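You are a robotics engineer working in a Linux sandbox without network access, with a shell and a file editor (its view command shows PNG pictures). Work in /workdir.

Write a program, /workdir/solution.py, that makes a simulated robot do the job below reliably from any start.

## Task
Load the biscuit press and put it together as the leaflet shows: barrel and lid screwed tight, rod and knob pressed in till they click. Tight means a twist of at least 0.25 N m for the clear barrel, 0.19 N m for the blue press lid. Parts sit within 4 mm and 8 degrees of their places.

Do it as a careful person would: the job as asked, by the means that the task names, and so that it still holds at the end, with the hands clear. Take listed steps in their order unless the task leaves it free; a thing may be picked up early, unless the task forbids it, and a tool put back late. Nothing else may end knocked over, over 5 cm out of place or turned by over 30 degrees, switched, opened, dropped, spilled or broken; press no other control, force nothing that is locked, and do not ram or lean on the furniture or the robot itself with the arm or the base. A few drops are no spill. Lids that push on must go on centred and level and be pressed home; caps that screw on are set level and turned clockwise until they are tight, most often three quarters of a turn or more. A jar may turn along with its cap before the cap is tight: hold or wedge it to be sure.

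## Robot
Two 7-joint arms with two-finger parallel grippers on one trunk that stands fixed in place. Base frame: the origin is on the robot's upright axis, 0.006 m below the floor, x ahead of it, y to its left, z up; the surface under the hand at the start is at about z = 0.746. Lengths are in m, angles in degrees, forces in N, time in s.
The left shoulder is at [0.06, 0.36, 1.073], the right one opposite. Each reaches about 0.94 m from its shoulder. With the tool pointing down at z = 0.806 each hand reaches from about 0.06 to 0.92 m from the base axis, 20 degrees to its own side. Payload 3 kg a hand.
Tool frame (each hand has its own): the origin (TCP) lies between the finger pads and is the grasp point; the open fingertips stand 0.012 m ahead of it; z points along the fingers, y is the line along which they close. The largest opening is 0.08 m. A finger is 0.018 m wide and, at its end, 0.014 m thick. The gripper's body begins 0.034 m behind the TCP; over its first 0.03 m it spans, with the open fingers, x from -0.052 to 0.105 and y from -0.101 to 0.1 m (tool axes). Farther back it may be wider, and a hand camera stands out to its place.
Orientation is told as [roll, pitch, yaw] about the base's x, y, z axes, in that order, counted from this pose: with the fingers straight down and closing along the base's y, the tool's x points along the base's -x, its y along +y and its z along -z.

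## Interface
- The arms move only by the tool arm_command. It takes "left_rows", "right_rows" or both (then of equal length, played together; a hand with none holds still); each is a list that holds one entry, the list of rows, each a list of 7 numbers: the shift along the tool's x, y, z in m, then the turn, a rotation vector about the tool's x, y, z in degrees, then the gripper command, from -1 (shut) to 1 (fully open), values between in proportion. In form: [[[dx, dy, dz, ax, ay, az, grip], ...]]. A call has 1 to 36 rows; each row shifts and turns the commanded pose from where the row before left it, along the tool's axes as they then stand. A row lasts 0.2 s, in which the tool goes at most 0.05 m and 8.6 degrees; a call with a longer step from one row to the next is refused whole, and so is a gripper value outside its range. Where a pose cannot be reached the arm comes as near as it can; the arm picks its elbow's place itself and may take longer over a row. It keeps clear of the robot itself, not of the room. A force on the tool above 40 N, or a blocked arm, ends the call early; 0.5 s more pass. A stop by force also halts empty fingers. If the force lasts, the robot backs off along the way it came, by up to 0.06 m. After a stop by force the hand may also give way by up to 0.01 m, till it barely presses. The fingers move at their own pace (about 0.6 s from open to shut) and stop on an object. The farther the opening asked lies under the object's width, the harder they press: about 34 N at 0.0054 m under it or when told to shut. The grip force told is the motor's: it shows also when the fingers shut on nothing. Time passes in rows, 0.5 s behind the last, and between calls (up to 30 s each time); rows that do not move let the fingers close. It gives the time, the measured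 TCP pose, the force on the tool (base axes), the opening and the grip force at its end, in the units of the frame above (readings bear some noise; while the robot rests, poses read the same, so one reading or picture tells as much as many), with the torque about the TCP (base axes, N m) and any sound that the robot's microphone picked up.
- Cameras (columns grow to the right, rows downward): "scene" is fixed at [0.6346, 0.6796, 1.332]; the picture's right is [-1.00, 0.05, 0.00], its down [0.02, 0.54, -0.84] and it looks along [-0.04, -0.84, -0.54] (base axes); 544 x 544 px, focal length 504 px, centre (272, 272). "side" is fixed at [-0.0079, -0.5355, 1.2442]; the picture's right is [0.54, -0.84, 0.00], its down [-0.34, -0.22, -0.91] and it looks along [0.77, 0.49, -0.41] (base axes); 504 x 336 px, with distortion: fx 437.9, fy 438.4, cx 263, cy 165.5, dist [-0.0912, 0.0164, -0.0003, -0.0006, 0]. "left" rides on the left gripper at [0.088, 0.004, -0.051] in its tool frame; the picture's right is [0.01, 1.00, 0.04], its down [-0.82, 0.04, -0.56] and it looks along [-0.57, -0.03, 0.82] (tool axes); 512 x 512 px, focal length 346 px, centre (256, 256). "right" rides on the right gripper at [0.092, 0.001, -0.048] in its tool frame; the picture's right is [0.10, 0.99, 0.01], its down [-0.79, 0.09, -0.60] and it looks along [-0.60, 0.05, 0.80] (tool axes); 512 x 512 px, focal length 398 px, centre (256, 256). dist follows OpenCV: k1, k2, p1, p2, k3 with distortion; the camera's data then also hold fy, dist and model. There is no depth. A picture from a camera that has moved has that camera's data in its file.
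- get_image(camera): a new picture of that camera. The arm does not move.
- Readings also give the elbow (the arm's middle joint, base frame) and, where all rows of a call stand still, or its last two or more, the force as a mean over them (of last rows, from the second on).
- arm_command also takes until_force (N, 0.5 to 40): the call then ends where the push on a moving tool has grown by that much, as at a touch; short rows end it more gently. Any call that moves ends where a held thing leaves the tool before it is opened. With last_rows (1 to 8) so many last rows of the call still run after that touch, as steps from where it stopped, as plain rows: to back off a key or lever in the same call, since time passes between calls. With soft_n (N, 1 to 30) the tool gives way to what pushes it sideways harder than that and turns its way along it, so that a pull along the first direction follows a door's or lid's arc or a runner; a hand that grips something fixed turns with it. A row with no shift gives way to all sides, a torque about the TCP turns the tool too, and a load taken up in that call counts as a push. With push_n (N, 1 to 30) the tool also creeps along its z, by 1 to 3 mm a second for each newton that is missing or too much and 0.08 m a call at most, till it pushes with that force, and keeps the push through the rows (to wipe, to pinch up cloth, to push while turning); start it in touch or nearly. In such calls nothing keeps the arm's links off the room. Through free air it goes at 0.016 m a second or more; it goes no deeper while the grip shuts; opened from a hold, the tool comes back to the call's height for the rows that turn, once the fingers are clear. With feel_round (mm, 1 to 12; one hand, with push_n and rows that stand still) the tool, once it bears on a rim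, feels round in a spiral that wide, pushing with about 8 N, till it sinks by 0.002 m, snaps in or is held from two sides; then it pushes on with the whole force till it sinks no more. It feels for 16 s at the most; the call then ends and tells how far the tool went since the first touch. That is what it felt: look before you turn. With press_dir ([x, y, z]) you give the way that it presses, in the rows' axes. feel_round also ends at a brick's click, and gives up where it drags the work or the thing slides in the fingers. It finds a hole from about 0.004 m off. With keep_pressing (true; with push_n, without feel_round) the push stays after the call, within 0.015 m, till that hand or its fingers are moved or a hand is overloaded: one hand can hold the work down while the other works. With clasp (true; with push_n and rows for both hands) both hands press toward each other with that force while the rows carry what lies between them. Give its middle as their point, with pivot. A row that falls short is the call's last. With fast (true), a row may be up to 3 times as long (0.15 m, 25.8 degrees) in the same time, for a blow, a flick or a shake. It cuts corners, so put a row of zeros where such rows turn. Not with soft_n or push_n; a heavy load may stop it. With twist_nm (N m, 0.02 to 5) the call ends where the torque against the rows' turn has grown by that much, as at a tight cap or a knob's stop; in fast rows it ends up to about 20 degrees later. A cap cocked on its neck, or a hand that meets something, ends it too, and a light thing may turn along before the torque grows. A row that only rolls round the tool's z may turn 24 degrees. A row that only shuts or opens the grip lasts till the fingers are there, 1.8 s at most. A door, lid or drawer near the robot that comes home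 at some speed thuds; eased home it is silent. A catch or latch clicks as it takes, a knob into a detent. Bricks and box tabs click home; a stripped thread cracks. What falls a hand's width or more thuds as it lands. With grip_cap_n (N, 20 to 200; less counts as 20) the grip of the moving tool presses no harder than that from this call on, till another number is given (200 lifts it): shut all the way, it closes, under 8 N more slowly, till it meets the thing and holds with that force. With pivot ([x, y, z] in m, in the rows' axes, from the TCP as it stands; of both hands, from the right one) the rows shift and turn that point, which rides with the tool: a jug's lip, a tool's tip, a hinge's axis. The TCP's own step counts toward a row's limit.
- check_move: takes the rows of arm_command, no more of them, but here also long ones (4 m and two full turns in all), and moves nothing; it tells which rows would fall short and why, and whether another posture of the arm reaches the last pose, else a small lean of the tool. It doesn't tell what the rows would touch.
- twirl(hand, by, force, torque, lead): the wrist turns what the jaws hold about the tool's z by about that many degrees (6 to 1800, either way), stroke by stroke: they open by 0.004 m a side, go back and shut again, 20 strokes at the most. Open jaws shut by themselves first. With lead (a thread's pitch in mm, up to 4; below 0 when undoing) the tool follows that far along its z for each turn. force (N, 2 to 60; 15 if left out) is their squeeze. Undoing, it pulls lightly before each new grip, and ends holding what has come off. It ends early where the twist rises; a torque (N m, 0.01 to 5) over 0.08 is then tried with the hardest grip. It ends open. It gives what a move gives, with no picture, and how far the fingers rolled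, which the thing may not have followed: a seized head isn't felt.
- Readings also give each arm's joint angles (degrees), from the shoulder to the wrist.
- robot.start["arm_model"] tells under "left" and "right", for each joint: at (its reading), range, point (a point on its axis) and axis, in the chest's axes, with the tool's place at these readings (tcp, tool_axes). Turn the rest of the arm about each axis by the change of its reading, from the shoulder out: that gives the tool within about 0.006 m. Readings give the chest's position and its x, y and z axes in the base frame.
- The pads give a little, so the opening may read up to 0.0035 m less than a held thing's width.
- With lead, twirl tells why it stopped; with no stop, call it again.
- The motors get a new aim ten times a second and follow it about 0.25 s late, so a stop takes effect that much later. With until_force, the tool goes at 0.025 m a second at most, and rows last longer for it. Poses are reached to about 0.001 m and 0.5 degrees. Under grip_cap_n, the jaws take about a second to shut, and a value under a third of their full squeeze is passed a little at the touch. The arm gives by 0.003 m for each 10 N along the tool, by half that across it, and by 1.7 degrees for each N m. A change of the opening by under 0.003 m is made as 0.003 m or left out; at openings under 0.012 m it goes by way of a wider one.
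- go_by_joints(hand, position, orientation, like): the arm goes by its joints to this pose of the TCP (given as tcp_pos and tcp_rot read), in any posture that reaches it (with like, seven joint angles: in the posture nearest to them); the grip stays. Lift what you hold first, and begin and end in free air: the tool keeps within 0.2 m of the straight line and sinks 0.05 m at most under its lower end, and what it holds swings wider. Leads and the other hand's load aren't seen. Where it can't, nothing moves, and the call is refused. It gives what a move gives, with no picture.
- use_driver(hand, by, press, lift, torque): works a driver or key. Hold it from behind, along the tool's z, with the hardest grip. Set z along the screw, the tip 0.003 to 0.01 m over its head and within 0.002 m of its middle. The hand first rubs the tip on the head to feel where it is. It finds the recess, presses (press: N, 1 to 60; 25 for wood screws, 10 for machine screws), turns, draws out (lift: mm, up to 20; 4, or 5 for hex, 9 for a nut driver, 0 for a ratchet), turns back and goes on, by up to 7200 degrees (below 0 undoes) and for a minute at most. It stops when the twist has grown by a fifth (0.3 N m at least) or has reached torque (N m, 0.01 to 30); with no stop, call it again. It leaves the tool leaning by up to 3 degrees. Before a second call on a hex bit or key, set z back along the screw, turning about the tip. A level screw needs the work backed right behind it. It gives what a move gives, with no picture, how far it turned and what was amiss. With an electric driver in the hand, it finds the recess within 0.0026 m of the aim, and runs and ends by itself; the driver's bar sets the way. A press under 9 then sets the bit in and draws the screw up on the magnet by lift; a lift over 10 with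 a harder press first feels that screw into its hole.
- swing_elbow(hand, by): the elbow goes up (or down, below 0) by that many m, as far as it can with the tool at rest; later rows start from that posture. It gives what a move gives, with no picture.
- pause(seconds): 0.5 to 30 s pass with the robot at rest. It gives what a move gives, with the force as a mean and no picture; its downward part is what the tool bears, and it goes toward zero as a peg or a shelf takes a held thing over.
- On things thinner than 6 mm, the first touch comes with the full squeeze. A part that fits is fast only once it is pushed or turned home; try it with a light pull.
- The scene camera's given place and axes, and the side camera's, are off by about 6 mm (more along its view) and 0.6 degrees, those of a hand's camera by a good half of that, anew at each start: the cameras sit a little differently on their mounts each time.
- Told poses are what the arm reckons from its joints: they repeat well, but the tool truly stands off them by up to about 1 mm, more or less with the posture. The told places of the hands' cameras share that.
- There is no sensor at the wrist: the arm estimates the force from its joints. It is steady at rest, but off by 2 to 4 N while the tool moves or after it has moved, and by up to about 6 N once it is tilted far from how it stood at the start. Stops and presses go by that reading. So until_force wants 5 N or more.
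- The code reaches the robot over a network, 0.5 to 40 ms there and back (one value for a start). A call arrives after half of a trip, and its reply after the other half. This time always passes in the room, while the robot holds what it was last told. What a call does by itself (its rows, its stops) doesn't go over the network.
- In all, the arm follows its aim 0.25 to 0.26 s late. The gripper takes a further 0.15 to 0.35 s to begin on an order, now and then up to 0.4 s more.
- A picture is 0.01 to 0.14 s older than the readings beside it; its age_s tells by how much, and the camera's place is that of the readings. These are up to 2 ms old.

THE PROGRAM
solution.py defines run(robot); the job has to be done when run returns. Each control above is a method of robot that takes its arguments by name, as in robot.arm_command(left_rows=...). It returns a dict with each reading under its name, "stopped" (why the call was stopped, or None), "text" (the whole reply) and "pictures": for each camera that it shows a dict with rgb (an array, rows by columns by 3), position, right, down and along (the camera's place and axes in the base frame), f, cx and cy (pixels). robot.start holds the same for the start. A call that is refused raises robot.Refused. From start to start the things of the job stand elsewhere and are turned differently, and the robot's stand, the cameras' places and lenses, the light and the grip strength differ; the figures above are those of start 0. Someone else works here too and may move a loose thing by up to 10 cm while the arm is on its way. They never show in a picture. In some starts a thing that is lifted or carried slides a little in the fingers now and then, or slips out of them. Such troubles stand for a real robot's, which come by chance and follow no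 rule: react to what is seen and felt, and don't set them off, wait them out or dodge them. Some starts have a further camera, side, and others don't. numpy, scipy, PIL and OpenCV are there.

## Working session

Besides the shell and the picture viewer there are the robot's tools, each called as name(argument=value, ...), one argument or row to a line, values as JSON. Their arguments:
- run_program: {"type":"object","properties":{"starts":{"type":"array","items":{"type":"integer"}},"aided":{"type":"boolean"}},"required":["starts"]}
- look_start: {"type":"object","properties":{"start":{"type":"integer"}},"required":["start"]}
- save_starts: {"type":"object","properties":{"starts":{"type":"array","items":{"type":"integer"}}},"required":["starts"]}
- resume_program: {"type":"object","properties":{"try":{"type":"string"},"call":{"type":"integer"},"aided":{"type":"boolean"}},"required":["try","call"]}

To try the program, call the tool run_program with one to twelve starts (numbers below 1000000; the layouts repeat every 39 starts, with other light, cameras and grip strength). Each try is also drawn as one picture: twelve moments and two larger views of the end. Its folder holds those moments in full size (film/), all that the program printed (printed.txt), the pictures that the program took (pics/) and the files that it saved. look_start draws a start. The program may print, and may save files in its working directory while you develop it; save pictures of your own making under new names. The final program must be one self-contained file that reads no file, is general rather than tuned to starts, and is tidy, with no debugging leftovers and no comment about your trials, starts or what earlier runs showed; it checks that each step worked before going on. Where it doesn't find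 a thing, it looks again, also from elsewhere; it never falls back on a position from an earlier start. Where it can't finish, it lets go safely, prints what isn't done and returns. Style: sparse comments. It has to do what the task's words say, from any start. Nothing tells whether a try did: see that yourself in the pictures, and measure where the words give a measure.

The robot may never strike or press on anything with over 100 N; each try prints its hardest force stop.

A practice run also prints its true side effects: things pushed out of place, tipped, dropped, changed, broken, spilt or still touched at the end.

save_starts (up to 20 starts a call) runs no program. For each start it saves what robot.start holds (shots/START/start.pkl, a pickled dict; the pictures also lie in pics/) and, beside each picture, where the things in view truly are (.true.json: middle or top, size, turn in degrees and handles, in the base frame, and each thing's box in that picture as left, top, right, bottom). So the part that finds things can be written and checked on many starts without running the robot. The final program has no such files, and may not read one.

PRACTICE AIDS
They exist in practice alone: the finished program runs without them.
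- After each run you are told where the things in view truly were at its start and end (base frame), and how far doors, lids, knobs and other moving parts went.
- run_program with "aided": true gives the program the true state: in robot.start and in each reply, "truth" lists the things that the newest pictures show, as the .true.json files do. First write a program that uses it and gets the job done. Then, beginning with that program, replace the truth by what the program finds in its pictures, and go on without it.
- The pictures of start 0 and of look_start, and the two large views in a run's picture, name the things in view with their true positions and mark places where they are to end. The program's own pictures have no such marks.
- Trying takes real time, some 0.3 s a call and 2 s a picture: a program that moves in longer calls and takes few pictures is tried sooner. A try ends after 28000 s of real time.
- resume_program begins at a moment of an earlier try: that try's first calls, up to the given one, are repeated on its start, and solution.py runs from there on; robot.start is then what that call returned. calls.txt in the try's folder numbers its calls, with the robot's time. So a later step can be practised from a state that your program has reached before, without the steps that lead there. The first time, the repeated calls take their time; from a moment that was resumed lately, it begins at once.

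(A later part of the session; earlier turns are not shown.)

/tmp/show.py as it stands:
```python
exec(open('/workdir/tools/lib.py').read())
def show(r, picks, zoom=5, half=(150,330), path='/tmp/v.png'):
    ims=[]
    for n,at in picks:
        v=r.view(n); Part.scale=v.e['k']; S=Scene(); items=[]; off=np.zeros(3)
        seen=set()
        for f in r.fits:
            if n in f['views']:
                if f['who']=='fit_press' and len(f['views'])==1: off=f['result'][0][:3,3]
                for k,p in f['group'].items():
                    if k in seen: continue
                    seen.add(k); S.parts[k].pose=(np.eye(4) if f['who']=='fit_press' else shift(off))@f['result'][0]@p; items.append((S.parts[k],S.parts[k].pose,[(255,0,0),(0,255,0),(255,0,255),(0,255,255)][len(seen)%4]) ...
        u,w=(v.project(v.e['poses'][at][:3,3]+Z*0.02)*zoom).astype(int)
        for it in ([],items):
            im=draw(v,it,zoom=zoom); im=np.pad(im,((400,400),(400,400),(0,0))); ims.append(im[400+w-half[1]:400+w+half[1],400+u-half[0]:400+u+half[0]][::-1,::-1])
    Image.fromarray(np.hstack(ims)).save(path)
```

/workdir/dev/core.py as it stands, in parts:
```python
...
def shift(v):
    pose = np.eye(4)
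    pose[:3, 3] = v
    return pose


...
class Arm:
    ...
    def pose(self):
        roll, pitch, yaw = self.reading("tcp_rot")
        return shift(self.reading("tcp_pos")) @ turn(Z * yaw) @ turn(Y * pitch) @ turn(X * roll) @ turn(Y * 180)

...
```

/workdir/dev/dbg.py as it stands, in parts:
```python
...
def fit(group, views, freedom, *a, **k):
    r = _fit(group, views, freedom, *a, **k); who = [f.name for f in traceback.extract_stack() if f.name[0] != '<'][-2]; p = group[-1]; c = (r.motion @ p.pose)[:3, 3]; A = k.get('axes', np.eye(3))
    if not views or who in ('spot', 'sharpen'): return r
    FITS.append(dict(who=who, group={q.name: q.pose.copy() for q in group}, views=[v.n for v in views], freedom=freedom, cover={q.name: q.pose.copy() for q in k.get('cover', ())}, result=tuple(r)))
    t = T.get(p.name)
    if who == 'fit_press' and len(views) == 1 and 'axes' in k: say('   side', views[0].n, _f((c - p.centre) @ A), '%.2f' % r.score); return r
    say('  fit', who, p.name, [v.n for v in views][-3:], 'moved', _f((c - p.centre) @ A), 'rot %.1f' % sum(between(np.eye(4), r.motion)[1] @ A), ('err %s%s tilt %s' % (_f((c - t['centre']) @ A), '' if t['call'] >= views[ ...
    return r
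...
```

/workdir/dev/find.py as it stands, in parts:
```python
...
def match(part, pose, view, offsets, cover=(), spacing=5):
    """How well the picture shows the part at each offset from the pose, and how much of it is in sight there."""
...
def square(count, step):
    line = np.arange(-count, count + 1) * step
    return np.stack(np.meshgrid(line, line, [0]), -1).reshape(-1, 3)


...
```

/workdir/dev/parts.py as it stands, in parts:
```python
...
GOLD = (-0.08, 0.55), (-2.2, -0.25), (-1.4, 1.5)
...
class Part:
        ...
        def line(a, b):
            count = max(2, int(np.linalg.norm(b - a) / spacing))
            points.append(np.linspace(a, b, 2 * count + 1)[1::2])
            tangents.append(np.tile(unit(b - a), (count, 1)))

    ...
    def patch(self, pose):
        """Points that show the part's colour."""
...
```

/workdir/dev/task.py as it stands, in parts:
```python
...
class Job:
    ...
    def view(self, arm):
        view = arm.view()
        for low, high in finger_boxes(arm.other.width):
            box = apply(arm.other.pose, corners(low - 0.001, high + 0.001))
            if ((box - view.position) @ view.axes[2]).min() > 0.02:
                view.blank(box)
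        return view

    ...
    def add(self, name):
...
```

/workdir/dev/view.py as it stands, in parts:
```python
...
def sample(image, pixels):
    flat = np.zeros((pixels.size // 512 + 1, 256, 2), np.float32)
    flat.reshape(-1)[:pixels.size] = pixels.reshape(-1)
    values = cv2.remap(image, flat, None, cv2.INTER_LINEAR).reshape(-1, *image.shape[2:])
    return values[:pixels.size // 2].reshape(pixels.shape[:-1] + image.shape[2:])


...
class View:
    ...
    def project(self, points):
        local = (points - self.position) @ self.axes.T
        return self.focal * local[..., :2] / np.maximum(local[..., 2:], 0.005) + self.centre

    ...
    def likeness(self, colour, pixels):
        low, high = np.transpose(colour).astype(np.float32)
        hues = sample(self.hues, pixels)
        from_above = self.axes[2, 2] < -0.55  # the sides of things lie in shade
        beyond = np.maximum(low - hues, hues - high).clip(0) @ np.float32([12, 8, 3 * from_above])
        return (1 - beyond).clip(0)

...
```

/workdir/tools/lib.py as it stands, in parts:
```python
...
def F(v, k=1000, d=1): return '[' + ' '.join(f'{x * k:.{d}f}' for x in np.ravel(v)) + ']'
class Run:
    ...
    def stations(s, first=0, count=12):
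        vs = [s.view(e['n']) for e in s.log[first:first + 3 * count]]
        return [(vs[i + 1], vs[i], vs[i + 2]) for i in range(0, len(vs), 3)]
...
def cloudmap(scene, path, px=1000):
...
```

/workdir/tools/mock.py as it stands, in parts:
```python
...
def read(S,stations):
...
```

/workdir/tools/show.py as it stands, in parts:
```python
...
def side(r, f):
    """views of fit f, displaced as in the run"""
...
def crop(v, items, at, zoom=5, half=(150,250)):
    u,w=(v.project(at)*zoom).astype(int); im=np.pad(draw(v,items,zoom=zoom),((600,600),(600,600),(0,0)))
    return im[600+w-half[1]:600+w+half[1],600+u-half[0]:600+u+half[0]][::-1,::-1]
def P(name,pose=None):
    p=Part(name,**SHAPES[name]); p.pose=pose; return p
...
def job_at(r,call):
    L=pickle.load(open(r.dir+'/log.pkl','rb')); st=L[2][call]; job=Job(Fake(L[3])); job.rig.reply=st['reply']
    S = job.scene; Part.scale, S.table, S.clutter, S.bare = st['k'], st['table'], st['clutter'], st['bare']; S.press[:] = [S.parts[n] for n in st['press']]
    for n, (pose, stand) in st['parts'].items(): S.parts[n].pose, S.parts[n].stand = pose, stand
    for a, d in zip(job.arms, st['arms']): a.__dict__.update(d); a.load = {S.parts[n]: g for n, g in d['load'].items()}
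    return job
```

```bash
cd /workdir && cat tools/show.py; cat tools/lib.py; cat tools/tr.sh; for s in 139 142 143; do grep -E 'sight disc|refined disc' runs/042_start$s/trace.txt | cut -c1-210; done
```

```text
exec(open('/workdir/tools/lib.py').read())
def side(r, f):
    """views of fit f, displaced as in the run"""
    vs=[]
    for n in f['views']:
        v=r.view(n); Part.scale=v.e['k']
        for g in r.fits:
            if g['who']=='fit_press' and g['views']==[n] and g['freedom'][0]==0: v.displace(-g['result'][0][:3,3])
        vs.append(v)
    return vs
def crop(v, items, at, zoom=5, half=(150,250)):
    u,w=(v.project(at)*zoom).astype(int); im=np.pad(draw(v,items,zoom=zoom),((600,600),(600,600),(0,0)))
    return im[600+w-half[1]:600+w+half[1],600+u-half[0]:600+u+half[0]][::-1,::-1]
def P(name,pose=None):
    p=Part(name,**SHAPES[name]); p.pose=pose; return p
cv2.setNumThreads(1)
NOM=dict(foot=(58,25),dough=(39,80),handle=(84,16),barrel=(48,100),rod=(12,92),lid=(58,26),piston=(40.5,28))
def truek(r):
    T=r.log[-1]['T']; a=np.array([[T[n]['size'][0],T[n]['size'][2]] for n in NOM if n in T]).ravel(); b=np.ravel([NOM[n] for n in NOM if n in T]); return 1000*a@b/(b@b)
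class Fake:
    def __init__(s,start): s.start=start
def job_at(r,call):
    L=pickle.load(open(r.dir+'/log.pkl','rb')); st=L[2][call]; job=Job(Fake(L[3])); job.rig.reply=st['reply']
    S = job.scene; Part.scale, S.table, S.clutter, S.bare = st['k'], st['table'], st['clutter'], st['bare']; S.press[:] = [S.parts[n] for n in st['press']]
    for n, (pose, stand) in st['parts'].items(): S.parts[n].pose, S.parts[n].stand = pose, stand
    for a, d in zip(job.arms, st['arms']): a.__dict__.update(d); a.load = {S.parts[n]: g for n, g in d['load'].items()}
    return job
import os; os.environ['OMP_NUM_THREADS']='1'
import pickle, json, glob, sys, time
from PIL import Image
for _m in 'core parts view find scene plan task main'.split():
    exec(compile(open(f'/workdir/dev/{_m}.py').read(), f'/workdir/dev/{_m}.py', 'exec'))
np.set_printoptions(precision=4, suppress=True, linewidth=160)
def F(v, k=1000, d=1): return '[' + ' '.join(f'{x * k:.{d}f}' for x in np.ravel(v)) + ']'
class Run:
    def __init__(s, name):
        s.dir = glob.glob(f'/workdir/runs/{name}')[0]
        s.log, s.fits = pickle.load(open(s.dir + '/log.pkl', 'rb'))[:2]
        files = [f for f in sorted(glob.glob(s.dir + '/pics/*.png'), key=lambda f: int(os.path.basename(f).split('_')[0])) if not os.path.basename(f).startswith('000')]
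        s.byn = {e['n']: e for e in s.log}
        files = [f for f in files if 'scene' not in f]
        for e, f in zip(s.log, files if s.log[0]['n'] < 10 else files[len(files) - len(s.log):]): e['file'] = f
        s.errors = {}
    def view(s, n, error=None):
        e = s.byn[n]
        if os.path.exists(f'{s.dir}/more/{n}.png'): e['file'] = f'{s.dir}/more/{n}.png'
        if 'cam' in e: m, f, c = e['cam']; p = dict(position=m[:3, 3], right=m[:3, 0], down=m[:3, 1], along=m[:3, 2], f=f, cx=c[0] + .5, cy=c[1] + .5)
        else: p = json.load(open(e['file'][:-4] + '.json'))
        p['rgb'] = np.array(Image.open(e['file']).convert('RGB'))
        if error is None: error = s.errors.setdefault((e['side'], e['error'].tobytes()), e['error'].copy())
        v = View(p, e['tool'], e['width'], error); v.n = n; v.side = e['side']; v.e = e
        return v
    def stations(s, first=0, count=12):
        vs = [s.view(e['n']) for e in s.log[first:first + 3 * count]]
        return [(vs[i + 1], vs[i], vs[i + 2]) for i in range(0, len(vs), 3)]
def draw(view, items, cover=(), zoom=2):
    im = cv2.resize(view.image.astype(np.uint8), None, fx=zoom, fy=zoom, interpolation=cv2.INTER_CUBIC)
    for part, pose, col in items:
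        for u, v in view.project(edges(part, pose, view, 1.5, cover)[0]):
            if abs(u) < 2000 and abs(v) < 2000: cv2.circle(im, (int(round((u + .5) * zoom - .5)), int(round((v + .5) * zoom - .5))), 1 if zoom > 1 else 0, col, -1)
    return im
def cloudmap(scene, path, px=1000):
    im = np.full((int(1.0 * px), int(1.5 * px), 3), 255, np.uint8)
    def uv(p): return int((0.75 - p[1]) * px), int((1.15 - p[0]) * px)
    if len(scene.bare):
        for c in scene.CELLS[scene.bare]: cv2.circle(im, uv(c), 4, (235, 235, 220), -1)
    cl = scene.clutter[np.argsort(scene.clutter[:, 2])]
    cols = cv2.applyColorMap(np.uint8(np.clip(cl[:, 2] / 0.1, 0, 1) * 255)[:, None], cv2.COLORMAP_JET)[:, 0, ::-1]
    for p, c in zip(cl, cols): cv2.circle(im, uv(p), 2, tuple(map(int, c)), -1)
    for part in scene.placed():
        for p in part.surface(): cv2.circle(im, uv(p), 1, (0, 0, 0), -1)
        cv2.putText(im, part.name, uv(part.centre), 0, 0.45, (200, 0, 200), 1)
    Image.fromarray(im).save(path)
#!/bin/bash
# tr.sh RUN FROM [TO]: trace between two patterns
sed -n "/$2/,/${3:-^END}/p" /workdir/runs/$1/trace.txt | grep -v "circle_round\|park/travel" | sed "s/'stopped': 'stopped in //; s/; the commanded.*//; s/ hand)//" | cut -c1-${W:-175}
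  fit sight disc [181, 184, 187] moved [-0.1 2.1 -0.0] rot 0.5 err [-1.6 -0.1 -1.9] tilt 0  score 0.75 0.86
  fit refined disc [198] moved [0.2 -0.0 0.2] rot 0.0 err [-0.1 -0.3 0.9] tilt 0  score 0.59 0.64
  fit sight disc [181, 184, 187] moved [0.9 -0.5 -0.3] rot -0.6 err [-4.3 -6.5 6.0] tilt 0  score 0.57 0.50
  fit refined disc [198] moved [0.2 0.7 -0.2] rot 0.0 err [0.9 -5.2 -4.4] tilt 44  score 0.44 0.48
  fit sight disc [181, 184, 187] moved [-0.1 -0.3 0.5] rot -1.4 err [-7.5 -6.5 6.5] tilt 0  score 0.43 0.42
  fit refined disc [198] moved [-0.1 -0.2 0.1] rot 0.0 err [-0.6 -3.2 -7.6] tilt 32  score 0.38 0.42
```

```bash
cd /workdir && cat > /tmp/s.py <<'EOF'
exec(open('/workdir/tools/show.py').read())
rows=[]
for s in (138,142,143):
    r=Run(f'042_start{s}')
    f=[f for f in r.fits if f['who']=='sight'][0]
    vs=side(r,f); pose=f['result'][0]@f['group']['disc']; ims=[]
    for v in vs:
        t=v.e['T']['disc']; tp=shift(t['centre']); nom=v.e['poses']['disc']
        print(s,v.n,t['call'],F(t['centre']),F(pose[:3,3]),F(nom[:3,3]),t['tilt'])
        ims.append(crop(v,[(P('disc'),pose,(0,255,0)),(P('disc'),tp,(255,0,0))],pose[:3,3],zoom=3,half=(200,150)))
    rows.append(np.hstack(ims))
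Image.fromarray(np.vstack(rows)).save('/tmp/v.png')
EOF
python3 /tmp/s.py; tools/tr.sh 042_start143 'STEP.*star disc' 'STEP.*barrel'
```

```text
138 183 183 [457.0 40.0 789.0] [461.6 45.4 784.5] [456.6 39.7 789.3] 0
138 186 186 [457.0 40.0 789.0] [461.6 45.4 784.5] [456.6 39.6 789.3] 0
138 189 189 [457.0 40.0 789.0] [461.6 45.4 784.5] [456.7 39.6 789.3] 0
142 181 181 [497.0 -1.0 797.0] [491.8 -6.9 791.1] [496.9 -0.6 797.3] 0
142 184 184 [497.0 -1.0 797.0] [491.8 -6.9 791.1] [496.9 -0.5 797.3] 0
142 187 187 [497.0 -1.0 797.0] [491.8 -6.9 791.1] [496.9 -0.5 797.3] 0
143 181 181 [410.0 -7.0 790.0] [405.6 -15.9 783.6] [409.6 -8.3 790.3] 0
143 184 184 [410.0 -7.0 790.0] [405.6 -15.9 783.6] [409.6 -8.4 790.4] 0
143 187 187 [410.0 -7.0 790.0] [405.6 -15.9 783.6] [409.6 -8.4 790.4] 0
STEP 166 lay in the star disc
 > pick 167 disc   
  . 168 go/travel l 12 204 [568.8 76.0 870.9] [-0 0 -60] F [-1 1 1] Tz 0.13 0.17 w 79.9 0.1  
  fit locate disc [170, 173] moved [-0.1 -5.5 0.2] rot 0.0 err [-0.2 -0.6 1.0] tilt 0 grow 0.0% score 0.84 0.84
  . 174 go/travel l 3 208 [571.4 70.5 790.6] [0 0 30] F [-0 1 -0] Tz 0.09 0.21 w 59.9 0.1  
  . 175 reach/trim l 4 210 [570.3 70.2 771.7] [0 0 30] F [0 1 -0] Tz 0.27 0.23 w 59.9 0.1  
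  . 176 grip/jaws l 1 211 [570.1 70.2 772.1] [-0 -0 30] F [1 1 2] Tz 0.23 0.2 w 43.3 29.1  
  . 177 pick/nudge l 3 212 [570.0 70.2 800.9] [-0 -0 30] F [-0 0 -1] Tz 0.09 0.18 w 43.3 28.6  
  . 178 go/travel l 30 219 [409.2 -8.0 797.2] [-0 -0 -75] F [-0 0 -0] Tz 0.21 0.16 w 42.8 27.2  
  . 179 go/travel r 20 224 [511.4 -74.3 866.1] [-0 -26 146] F [1 -3 -2] Tz 0.11 0.15 w 79.8 0.0  
  . 182 go/travel r 6 227 [450.1 -121.8 865.3] [0 -26 108] F [2 -4 -1] Tz 0.25 0.15 w 79.8 0.1  
  . 185 go/travel r 6 230 [371.5 -123.5 864.9] [-0 -26 70] F [2 -4 -2] Tz 0.24 0.15 w 79.8 0.0  
  fit fit_press foot [181, 184, 187] moved [-0.3 0.1 0.0] rot 0.0 err [0.1 -0.6 0.1] tilt 0  score 0.67 0.66
   side 181 [-0.0 -0.2 -0.2] 0.65
   side 184 [-0.0 0.3 -1.9] 0.61
   side 187 [-0.0 -0.3 -0.3] 0.63
  fit refined foot [181, 184, 187] moved [-0.0 0.1 -0.0] rot 0.0 err [0.0 -0.5 0.1] tilt 0  score 0.67 0.67
  fit sight disc [181, 184, 187] moved [-0.1 -0.3 0.5] rot -1.4 err [-7.5 -6.5 6.5] tilt 0  score 0.43 0.42
  . 189 add/trim l 3 236 [414.6 -5.3 783.8] [0 21 -75] F [-1 1 -1] Tz 0.08 0.23 w 42.8 27.8  
  . 190 add/trim l 1 237 [414.1 -6.0 777.5] [-0 21 -76] F [-1 1 -0] Tz 0.15 0.24 w 42.8 27.5  
 > sink 190 left 
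  . 191 sink/trim l 1 238 [414.0 -6.5 776.5] [0 21 -75] F [-1 0 -0] Tz 0.07 0.25 w 42.8 27.2  
  . 192 lower/trim l 2 239 [414.3 -5.6 773.4] [0 21 -75] F [-1 0 0] Tz 0.12 0.25 w 42.8 27.9  
  . 193 release/jaws l 1 240 [414.3 -5.7 773.5] [-0 21 -75] F [-0 0 0] Tz 0.13 0.25 w 56.8 0.0  
  . 194 release/nudge l 1 241 [414.0 -5.2 783.0] [-0 21 -75] F [-0 0 -0] Tz 0.04 0.24 w 56.8 0.1  
  . 195 add/nudge l 2 242 [414.1 -4.9 807.6] [-0 21 -75] F [1 0 0] Tz 0.12 0.24 w 56.8 0.0  
  . 196 add/jaws l 1 243 [414.1 -4.8 807.6] [-0 21 -75] F [0 0 1] Tz 0.12 0.24 w 79.8 0.1  
  fit refined disc [198] moved [-0.1 -0.2 0.1] rot 0.0 err [-0.6 -3.2 -7.6] tilt 32  score 0.38 0.42
STEP 198 set in the barrel
```

View /tmp/v.png

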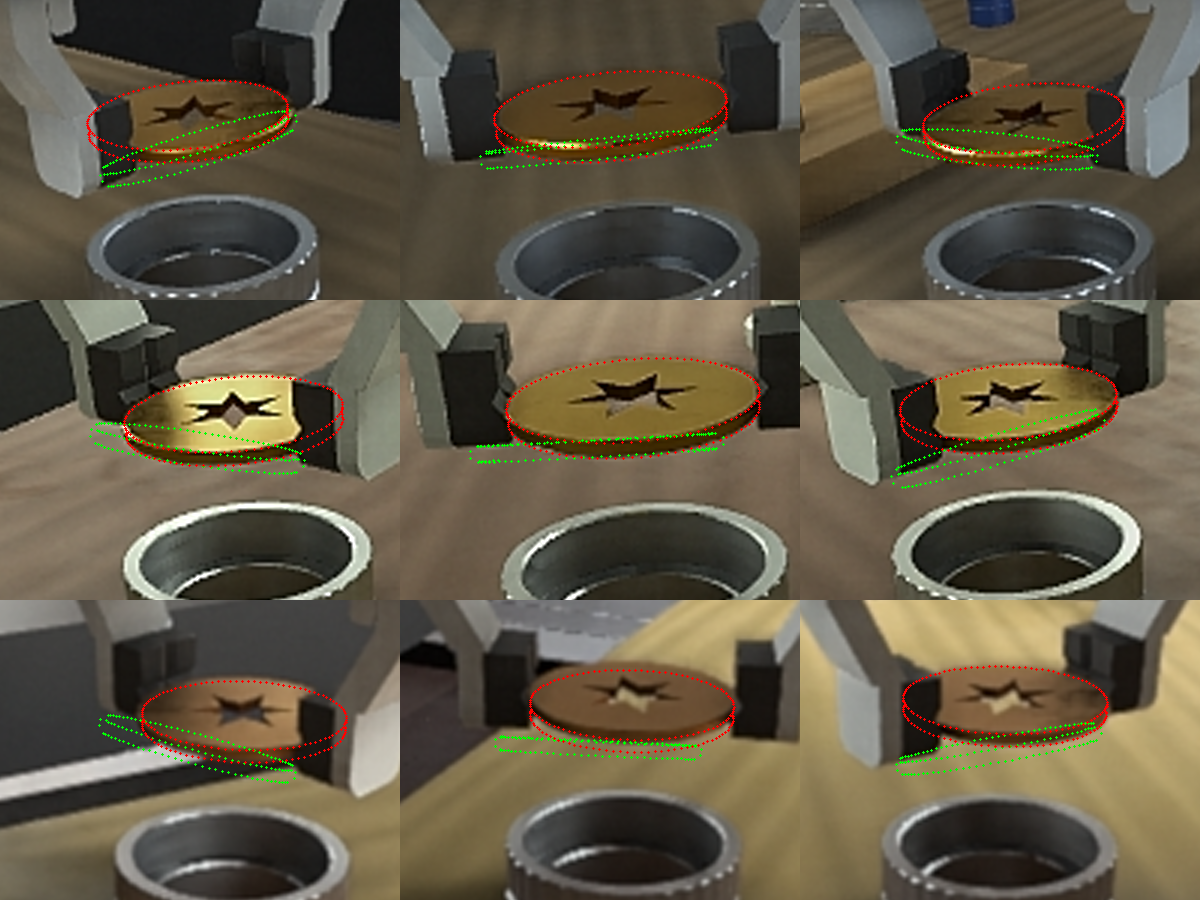

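```bash
cd /workdir && cat > /tmp/s.py <<'EOF'
exec(open('/workdir/tools/show.py').read())
rows=[]
for s in (138,142,143):
    r=Run(f'042_start{s}')
    f=[f for f in r.fits if f['who']=='sight'][0]
    vs=side(r,f); pose=f['result'][0]@f['group']['disc']; ims=[]
    for v in vs:
        nom=v.e['poses']['disc']; e=v.e
        tool=nom@np.linalg.inv([x for x in r.log if x['n']==v.n][0].get('g',np.eye(4)))
        off=(square(3,.0007)+np.multiply.outer(np.arange(-2,3)*.001,Z)[:,None]).reshape(-1,3)
        sc,si=match(P('disc'),nom,v,off,(),2.5); i=sc.argmax()
        px=np.float32(v.project(P('disc').patch(nom)))
        print(s,v.n,'%.2f %.2f'%(sc[i],si[i]),F(off[i]),'tint %.2f'%v.likeness(GOLD,px).mean(),np.median(sample(v.hues,px),0).round(2), 'deg %.2f'%match(P('disc'),pose,v,np.zeros((1,3)),(),2.5)[0][0])
EOF
python3 /tmp/s.py; for s in 139 ; do echo == $s; grep -vE '^  \.|^   side' runs/042_start$s/trace.txt | cut -c1-210 | sed -n '/STEP.*barrel/,$p' | head -50; done
```

```text
138 183 0.59 1.00 [-0.7 1.4 -1.0] tint 0.83 [ 0.22 -0.5  -0.18] deg 0.47
138 186 0.68 1.00 [0.0 0.7 0.0] tint 1.00 [ 0.26 -0.61 -0.2 ] deg 0.57
138 189 0.54 1.00 [0.0 0.7 -1.0] tint 0.92 [ 0.21 -0.5  -0.25] deg 0.39
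142 181 0.58 1.00 [0.0 -0.7 0.0] tint 0.89 [ 0.1  -0.51  0.4 ] deg 0.45
142 184 0.75 1.00 [-0.7 0.7 0.0] tint 1.00 [ 0.17 -0.71  0.16] deg 0.69
142 187 0.65 1.00 [0.0 0.7 -1.0] tint 1.00 [ 0.15 -0.67  0.24] deg 0.50
143 181 0.55 1.00 [2.1 -1.4 1.0] tint 0.95 [ 0.25 -0.36 -0.06] deg 0.43
143 184 0.72 1.00 [1.4 2.1 2.0] tint 1.00 [ 0.28 -0.42 -0.13] deg 0.49
143 187 0.62 1.00 [0.0 0.7 0.0] tint 0.99 [ 0.25 -0.36 -0.  ] deg 0.50
== 139
STEP 198 set in the barrel
 > try_lid 198
 > pick 199 barrel   
  fit locate barrel [202, 205] moved [0.5 1.5 0.5] rot -0.4 err [-0.3 -0.5 0.4] tilt 90 grow -0.7% score 0.49 0.51
 > set_down 209 left 
  fit fit_press barrel [217, 220] moved [0.2 -0.9 0.0] rot 0.0 err [30.8 -37.2 765.6] tilt 90  score 0.05 0.05
 < try_lid 220 TROUBLE the press is not where it was
FAILED 220 set in the barrel Trouble('the press is not where it was') ['add_barrel', 'try_lid', 'look_over_press', 'locate_press', 'fit_press']
 > survey 221
   presence foot 0.71/1 barrel 0.15/767 dough 0.60/4 piston 0.72/5 rod 0.31/3 lid 0.78/3 collar 0.70/3 handle 0.60/4 knob 0.65/5
   spot barrel [505 0 798] z1.0 0 score 0.23 rival 0.20 err [176 -133 766] tilt 90
STEP 329 set in the barrel
 > try_lid 329
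 > pick 329 barrel   
  fit locate barrel [332, 335] moved [-3.0 -1.9 1.3] rot 0.0 err [167.7 -135.3 766.9] tilt 90 grow 0.2% score 0.32 0.30
 < pick 340 TROUBLE the fingers missed the barrel
 < try_lid 340 TROUBLE the fingers missed the barrel
FAILED 340 set in the barrel Trouble('the fingers missed the barrel') ['add_barrel', 'try_lid', 'take', 'pick']
 > survey 341
   presence foot 0.67/1 barrel 0.09/797 dough 0.61/4 piston 0.72/5 rod 0.30/3 lid 0.78/3 collar 0.70/3 handle 0.57/4 knob 0.66/5
   spot barrel [508 -2 798] z1.0 0 score 0.25 rival 0.24 err [179 -136 766] tilt 90
STEP 451 set in the barrel
 > try_lid 451
 > pick 451 barrel   
  fit locate barrel [454, 457] moved [-2.3 -1.4 1.4] rot 0.0 err [167.9 -135.4 767.0] tilt 90 grow 0.4% score 0.32 0.32
 < pick 462 TROUBLE the fingers missed the barrel
 < try_lid 462 TROUBLE the fingers missed the barrel
FAILED 462 set in the barrel Trouble('the fingers missed the barrel') ['add_barrel', 'try_lid', 'take', 'pick']
 > survey 463
   presence foot 0.73/1 barrel 0.10/797 dough 0.59/4 piston 0.72/5 rod 0.35/3 lid 0.78/3 collar 0.72/3 handle 0.59/4 knob 0.64/5
   spot barrel [470 20 798] z1.0 0 score 0.26 rival 0.25 err [141 -113 766] tilt 90
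STEP 571 set in the barrel
 > try_lid 571
 > pick 571 barrel   
  fit locate barrel [574, 577] moved [-14.1 -10.3 -0.7] rot 0.0 err [124.0 -120.4 764.9] tilt 90 grow -1.0% score 0.06 0.03
 < pick 577 TROUBLE the barrel is not where it was seen
 < try_lid 577 TROUBLE the barrel is not where it was seen
FAILED 577 set in the barrel Trouble('the barrel is not where it was seen') ['add_barrel', 'try_lid', 'take', 'pick', 'locate']
END t 634 k 0.9792 table 0.7486 cpu 149
SEAT foot [0 0 -1] disc [1 0 -1]
```

```bash
cd /workdir && tools/tr.sh 042_start139 'pick 199' 'FAILED 220'; ls runs/042_start139/film; cat > /tmp/s.py <<'EOF'
exec(open('/workdir/tools/show.py').read())
r=Run('042_start139'); j=job_at(r,198); cloudmap(j.scene,'/tmp/m.png',600)
ims=[r.view(n).image.astype(np.uint8) for n in (217,220)]
m=np.array(Image.open('/tmp/m.png')); m=np.pad(m,((0,0),(0,1024-m.shape[1]),(0,0)))
Image.fromarray(np.vstack([np.hstack(ims),m])).save('/tmp/v.png')
EOF
python3 /tmp/s.py
```

```text
 > pick 199 barrel   
  . 200 go/travel l 18 253 [669.8 75.2 840.6] [15 0 -73] F [-2 3 -2] Tz -0.06 -0.03 w 79.8 0.1  
  fit locate barrel [202, 205] moved [0.5 1.5 0.5] rot -0.4 err [-0.3 -0.5 0.4] tilt 90 grow -0.7% score 0.49 0.51
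  . 206 go/travel l 1 257 [653.1 70.5 821.8] [0 -15 17] F [-2 1 0] Tz -0.07 0.0 w 61.8 0.0  
  . 207 reach/trim l 10 260 [652.7 70.3 776.6] [0 -15 17] F [-2 1 -0] Tz -0.07 0.0 w 61.8 0.1  
  . 208 grip/jaws l 1 262 [652.5 70.8 776.2] [-0 -15 17] F [-2 1 0] Tz -0.08 0.01 w 46.2 34.9  
  . 209 pick/nudge l 3 263 [652.2 70.8 805.5] [-0 -15 17] F [-1 1 -3] Tz -0.04 0.01 w 46.2 36.3  
 > set_down 209 left 
  . 210 go/travel l 22 270 [363.3 95.5 859.8] [-1 75 14] F [3 3 -2] Tz 0.02 -0.01 w 45.9 36.1  
  . 211 lower/trim l 16 274 [363.3 97.5 828.3] [1 75 16] F [3 3 -1] Tz 0.02 -0.01 w 45.9 35.8  
  . 212 release/jaws l 1 275 [363.4 97.4 828.7] [1 75 16] F [3 3 -1] Tz 0.03 -0.01 w 60.0 0.1 !! {'heard': 'thud'} 
  . 213 release/nudge l 3 276 [363.1 97.6 868.3] [1 75 16] F [2 3 -1] Tz -0.02 0.01 w 60.0 0.0  
  . 215 go/travel l 18 283 [358.8 96.1 895.0] [-0 0 -120] F [1 2 -2] Tz 0.0 -0.1 w 80.1 0.0  
  fit fit_press barrel [217, 220] moved [0.2 -0.9 0.0] rot 0.0 err [30.8 -37.2 765.6] tilt 90  score 0.05 0.05
 < try_lid 220 TROUBLE the press is not where it was
FAILED 220 set in the barrel Trouble('the press is not where it was') ['add_barrel', 'try_lid', 'look_over_press', 'locate_press', 'fit_press']
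00_0s.png
01_23s.png
02_47s.png
03_72s.png
04_133s.png
05_172s.png
06_204s.png
07_253s.png
08_317s.png
09_414s.png
10_539s.png
11_634s.png
```

View /tmp/v.png

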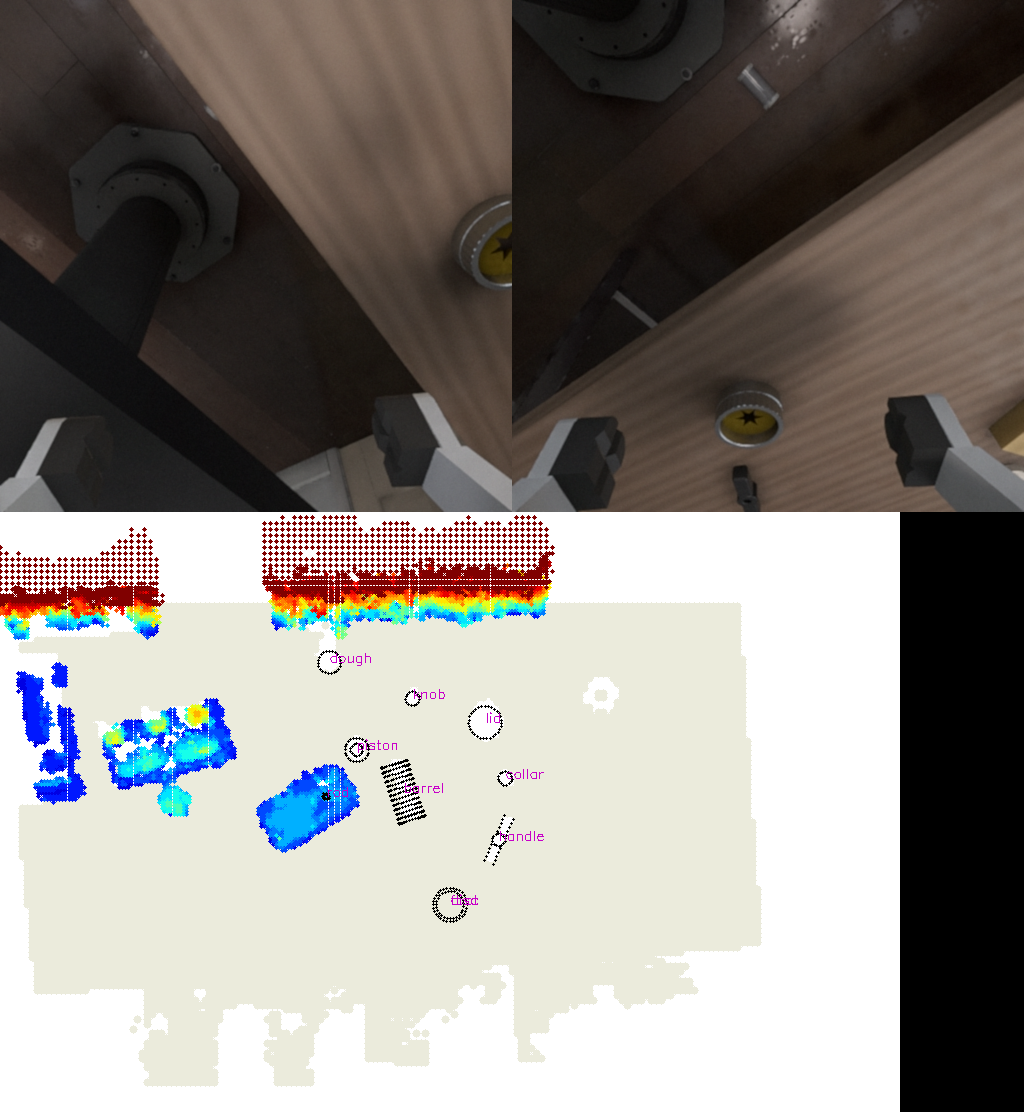

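```bash
cd /workdir && ls -d runs/0[34]*_start* | wc -l; cat > /tmp/s.py <<'EOF'
exec(open('/workdir/tools/show.py').read())
seen=set(); rows=[]
for d in sorted(glob.glob('/workdir/runs/0[34]*_start*'))[::-1]:
    s=d.split('start')[1]
    if s in seen or not os.path.exists(d+'/log.pkl'): continue
    r=Run(os.path.basename(d))
    if not r.log or r.log[0]['n']>10 or len(r.log)<36: continue
    seen.add(s); print(os.path.basename(d),end=' ')
    v=r.stations()[4][0]; im=v.image.astype(np.uint8).copy(); z=r.log[-1]['table']
    for x in (.3,.35,.4,.45):
        p=v.project(np.array([[x,.1,z],[x,.16,z]])).astype(int); cv2.line(im,tuple(p[0]),tuple(p[1]),(0,255,0),2)
    cv2.putText(im,s,(10,30),0,1,(255,255,0),2)
    rows.append(cv2.resize(im[:340],(256,170),interpolation=cv2.INTER_AREA))
rows+= [rows[0]*0]*(-len(rows)%5)
Image.fromarray(np.vstack([np.hstack(rows[i:i+5]) for i in range(0,len(rows),5)])).save('/tmp/v.png')
EOF
python3 /tmp/s.py
```

```text
33
042_start143 042_start142 042_start139 042_start138 033_start141 033_start140 032_start121 031_start137 031_start124 
```

View /tmp/v.png

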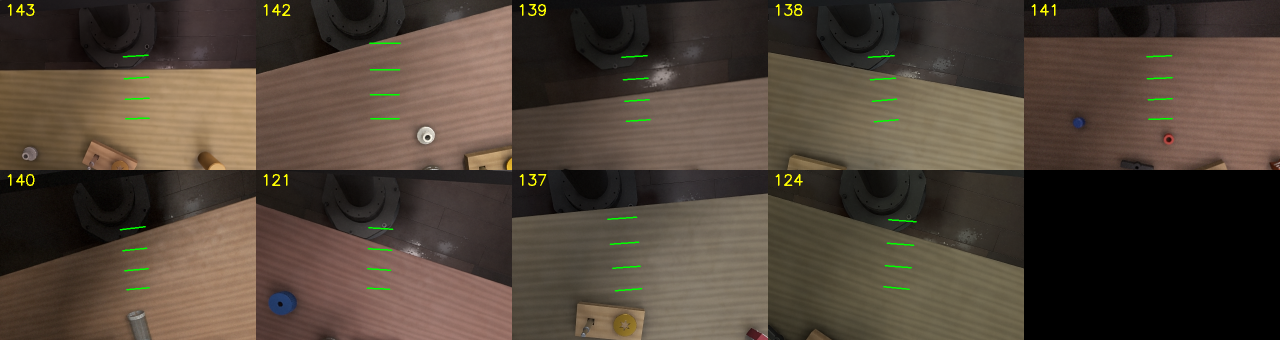

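```bash
cd /workdir && for s in 142 ; do echo == $s; grep -vE '^  \.|^   side|fit refined|fit fit_press|^ <|^ > (surv|pick|try)' runs/042_start$s/trace.txt | sed 's/\[[0-9, ]*\] moved/mv/; s/ rot 0.0//' | cut -c1-170 | sed -n '/STEP.*barrel/,$p' | head -90; done
```

```text
== 142
STEP 198 set in the barrel
  fit locate barrel mv [-0.8 -1.3 0.2] rot 0.1 err [-0.2 0.5 0.5] tilt 90 grow -1.1% score 0.49 0.50
 > set_down 209 left 
  fit locate lid mv [-0.2 -1.9 0.1] err [0.4 0.6 0.2] tilt 0 grow -0.0% score 0.78 0.80
  fit sight lid mv [1.6 -0.3 0.8] rot 0.2 err [1.1 0.2 0.0] tilt 0  score 0.82 0.85
 > set_down 264 left 
  fit locate barrel mv [0.0 -0.9 -0.1] err [0.3 -0.0 0.4] tilt 0 grow -0.2% score 0.59 0.61
  fit sight barrel mv [-0.4 0.1 -0.2] rot -0.1 err [-0.6 -0.2 -0.0] tilt 0  score 0.53 0.55
 > sink 295 left 
FAILED 696 set in the barrel Trouble('the barrel does not go in') ['add_barrel', 'add', 'sink']
 > set_down 696 left
   presence foot 0.32/17 barrel 0.18/19 dough 0.70/2 piston 0.64/1 rod 0.38/1 lid 0.80/1 collar 0.71/2 handle 0.58/2 knob 0.73/2
STEP 811 set in the barrel
  fit locate barrel mv [-1.9 12.9 -1.1] err [3.3 -5.0 -0.6] tilt 0 grow -2.0% score 0.24 0.20
FAILED 817 set in the barrel Trouble('the barrel is not where it was seen') ['add_barrel', 'add', 'take', 'pick', 'locate']
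   presence foot 0.31/17 barrel 0.20/19 dough 0.74/2 piston 0.65/1 rod 0.39/1 lid 0.79/1 collar 0.71/2 handle 0.58/2 knob 0.71/2
   spot barrel [410 288 789] z1.0 0 score 0.49 rival 0.19 err [-1 -1 0] tilt 0
STEP 928 set in the barrel
  fit locate barrel mv [0.2 0.1 -0.1] err [0.5 0.1 0.4] tilt 0 grow -0.2% score 0.62 0.64
  fit sight barrel mv [-0.1 -0.4 -0.1] rot -0.1 err [-0.4 -0.8 -0.2] tilt 0  score 0.52 0.53
 > sink 951 left 
STEP 970 screw the barrel tight
 > screw 980 left barrel  
 > screw 1024 left barrel    right
STEP 1043 load the dough
  fit locate dough mv [1.2 -2.0 -0.5] err [0.4 0.3 -0.4] tilt 0 grow -0.3% score 0.83 0.87
FAILED 1065 load the dough Trouble('the fingers missed the dough') ['add', 'take', 'pick']
   presence foot 0.54/1 dough 0.51/1 piston 0.63/1 rod 0.39/1 lid 0.80/1 collar 0.71/2 handle 0.58/2 knob 0.74/2
STEP 1174 load the dough
  fit locate dough mv [0.6 -3.9 -0.0] err [0.0 -3.6 -0.4] tilt 0 grow 2.3% score 0.52 0.44
  fit sight dough mv [0.7 0.2 -0.2] rot 0.5 err [0.5 -4.5 -2.8] tilt 0  score 0.45 0.30
 > sink 1207 left 
STEP 1222 put in the piston
  fit locate piston mv [1.4 0.2 -0.1] err [-0.0 0.5 -0.0] tilt 0 grow -0.4% score 0.79 0.81
  fit sight piston mv [0.6 -0.3 -0.0] rot -2.0 err [0.2 -0.5 -0.2] tilt 0  score 0.58 0.53
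 > sink 1248 left 
STEP 1263 set in the rod
  fit locate rod mv [0.8 -0.0 -0.4] err [-0.2 -0.3 0.3] tilt 0 grow -0.2% score 0.48 0.45
  fit sight rod mv [-0.2 -0.2 -0.6] rot 0.2 err [-0.1 -0.1 -0.5] tilt 0  score 0.56 0.54
 > sink 1288 left 
  fit enters_hub piston mv [0.0 0.2 1.9] err [-0.1 0.0 2.0] tilt 0  score 0.32 0.35
STEP 1306 click the rod home
STEP 1325 set on the lid
  fit locate lid mv [-0.4 0.1 0.0] err [-0.7 0.8 0.0] tilt 0 grow -0.1% score 0.79 0.80
  fit sight lid mv [1.5 -0.2 0.9] rot 0.1 err [1.6 -0.5 0.2] tilt 0  score 0.84 0.85
 > sink 1351 left 
STEP 1373 screw the lid tight
 > screw 1389 left lid    right
STEP 1451 slip on the collar
  fit locate collar mv [-0.2 -1.5 0.1] err [0.3 0.6 0.4] tilt 0 grow -0.8% score 0.82 0.85
  fit sight collar mv [-0.1 0.1 -0.2] rot 1.9 err [0.0 -0.1 2.2] tilt 0  score 0.64 0.61
 > sink 1477 left 
FAILED 1743 slip on the collar Trouble('the right arm stopped on its way') ['add', 'side_views', 'watch', 'go', 'travel']
   presence foot 0.57/2 handle 0.57/2 knob 0.72/2
STEP 1853 slip on the collar
  fit locate collar mv [-0.4 1.7 0.2] err [0.2 -0.0 0.3] tilt 0 grow -0.4% score 0.54 0.56
FAILED 1873 slip on the collar Trouble('the press is not where it was') ['add', 'present', 'side_views', 'locate_press', 'fit_press']
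 > set_down 1874 left
   presence foot 0.08/57 handle 0.59/2 knob 0.70/2
   spot foot [525 53 755] z-1.0 0 score 0.37 rival 0.36 err [1 6 1] tilt 0
STEP 1991 slip on the collar
  fit locate collar mv [-4.4 -14.7 0.1] err [43.4 24.1 0.3] tilt 0 grow 0.0% score 0.00 0.00
FAILED 1997 slip on the collar Trouble('the collar is not where it was seen') ['add', 'take', 'pick', 'locate']
   presence foot 0.70/6 handle 0.61/2 knob 0.73/2
STEP 2106 slip on the collar
  fit locate collar mv [-4.5 -14.6 -0.0] err [43.3 24.2 0.3] tilt 0 grow 0.0% score 0.00 0.00
FAILED 2112 slip on the collar Trouble('the collar is not where it was seen') ['add', 'take', 'pick', 'locate']
END t 2496 k 0.9300 table 0.7430 cpu 232
SEAT foot [0 0 -1] disc [0 0 -0] barrel [0 0 -0] dough [4 1 0] piston [-1 0 -0] rod [-1 0 -0] lid [0 0 -1] collar [-53 212 -122]
```

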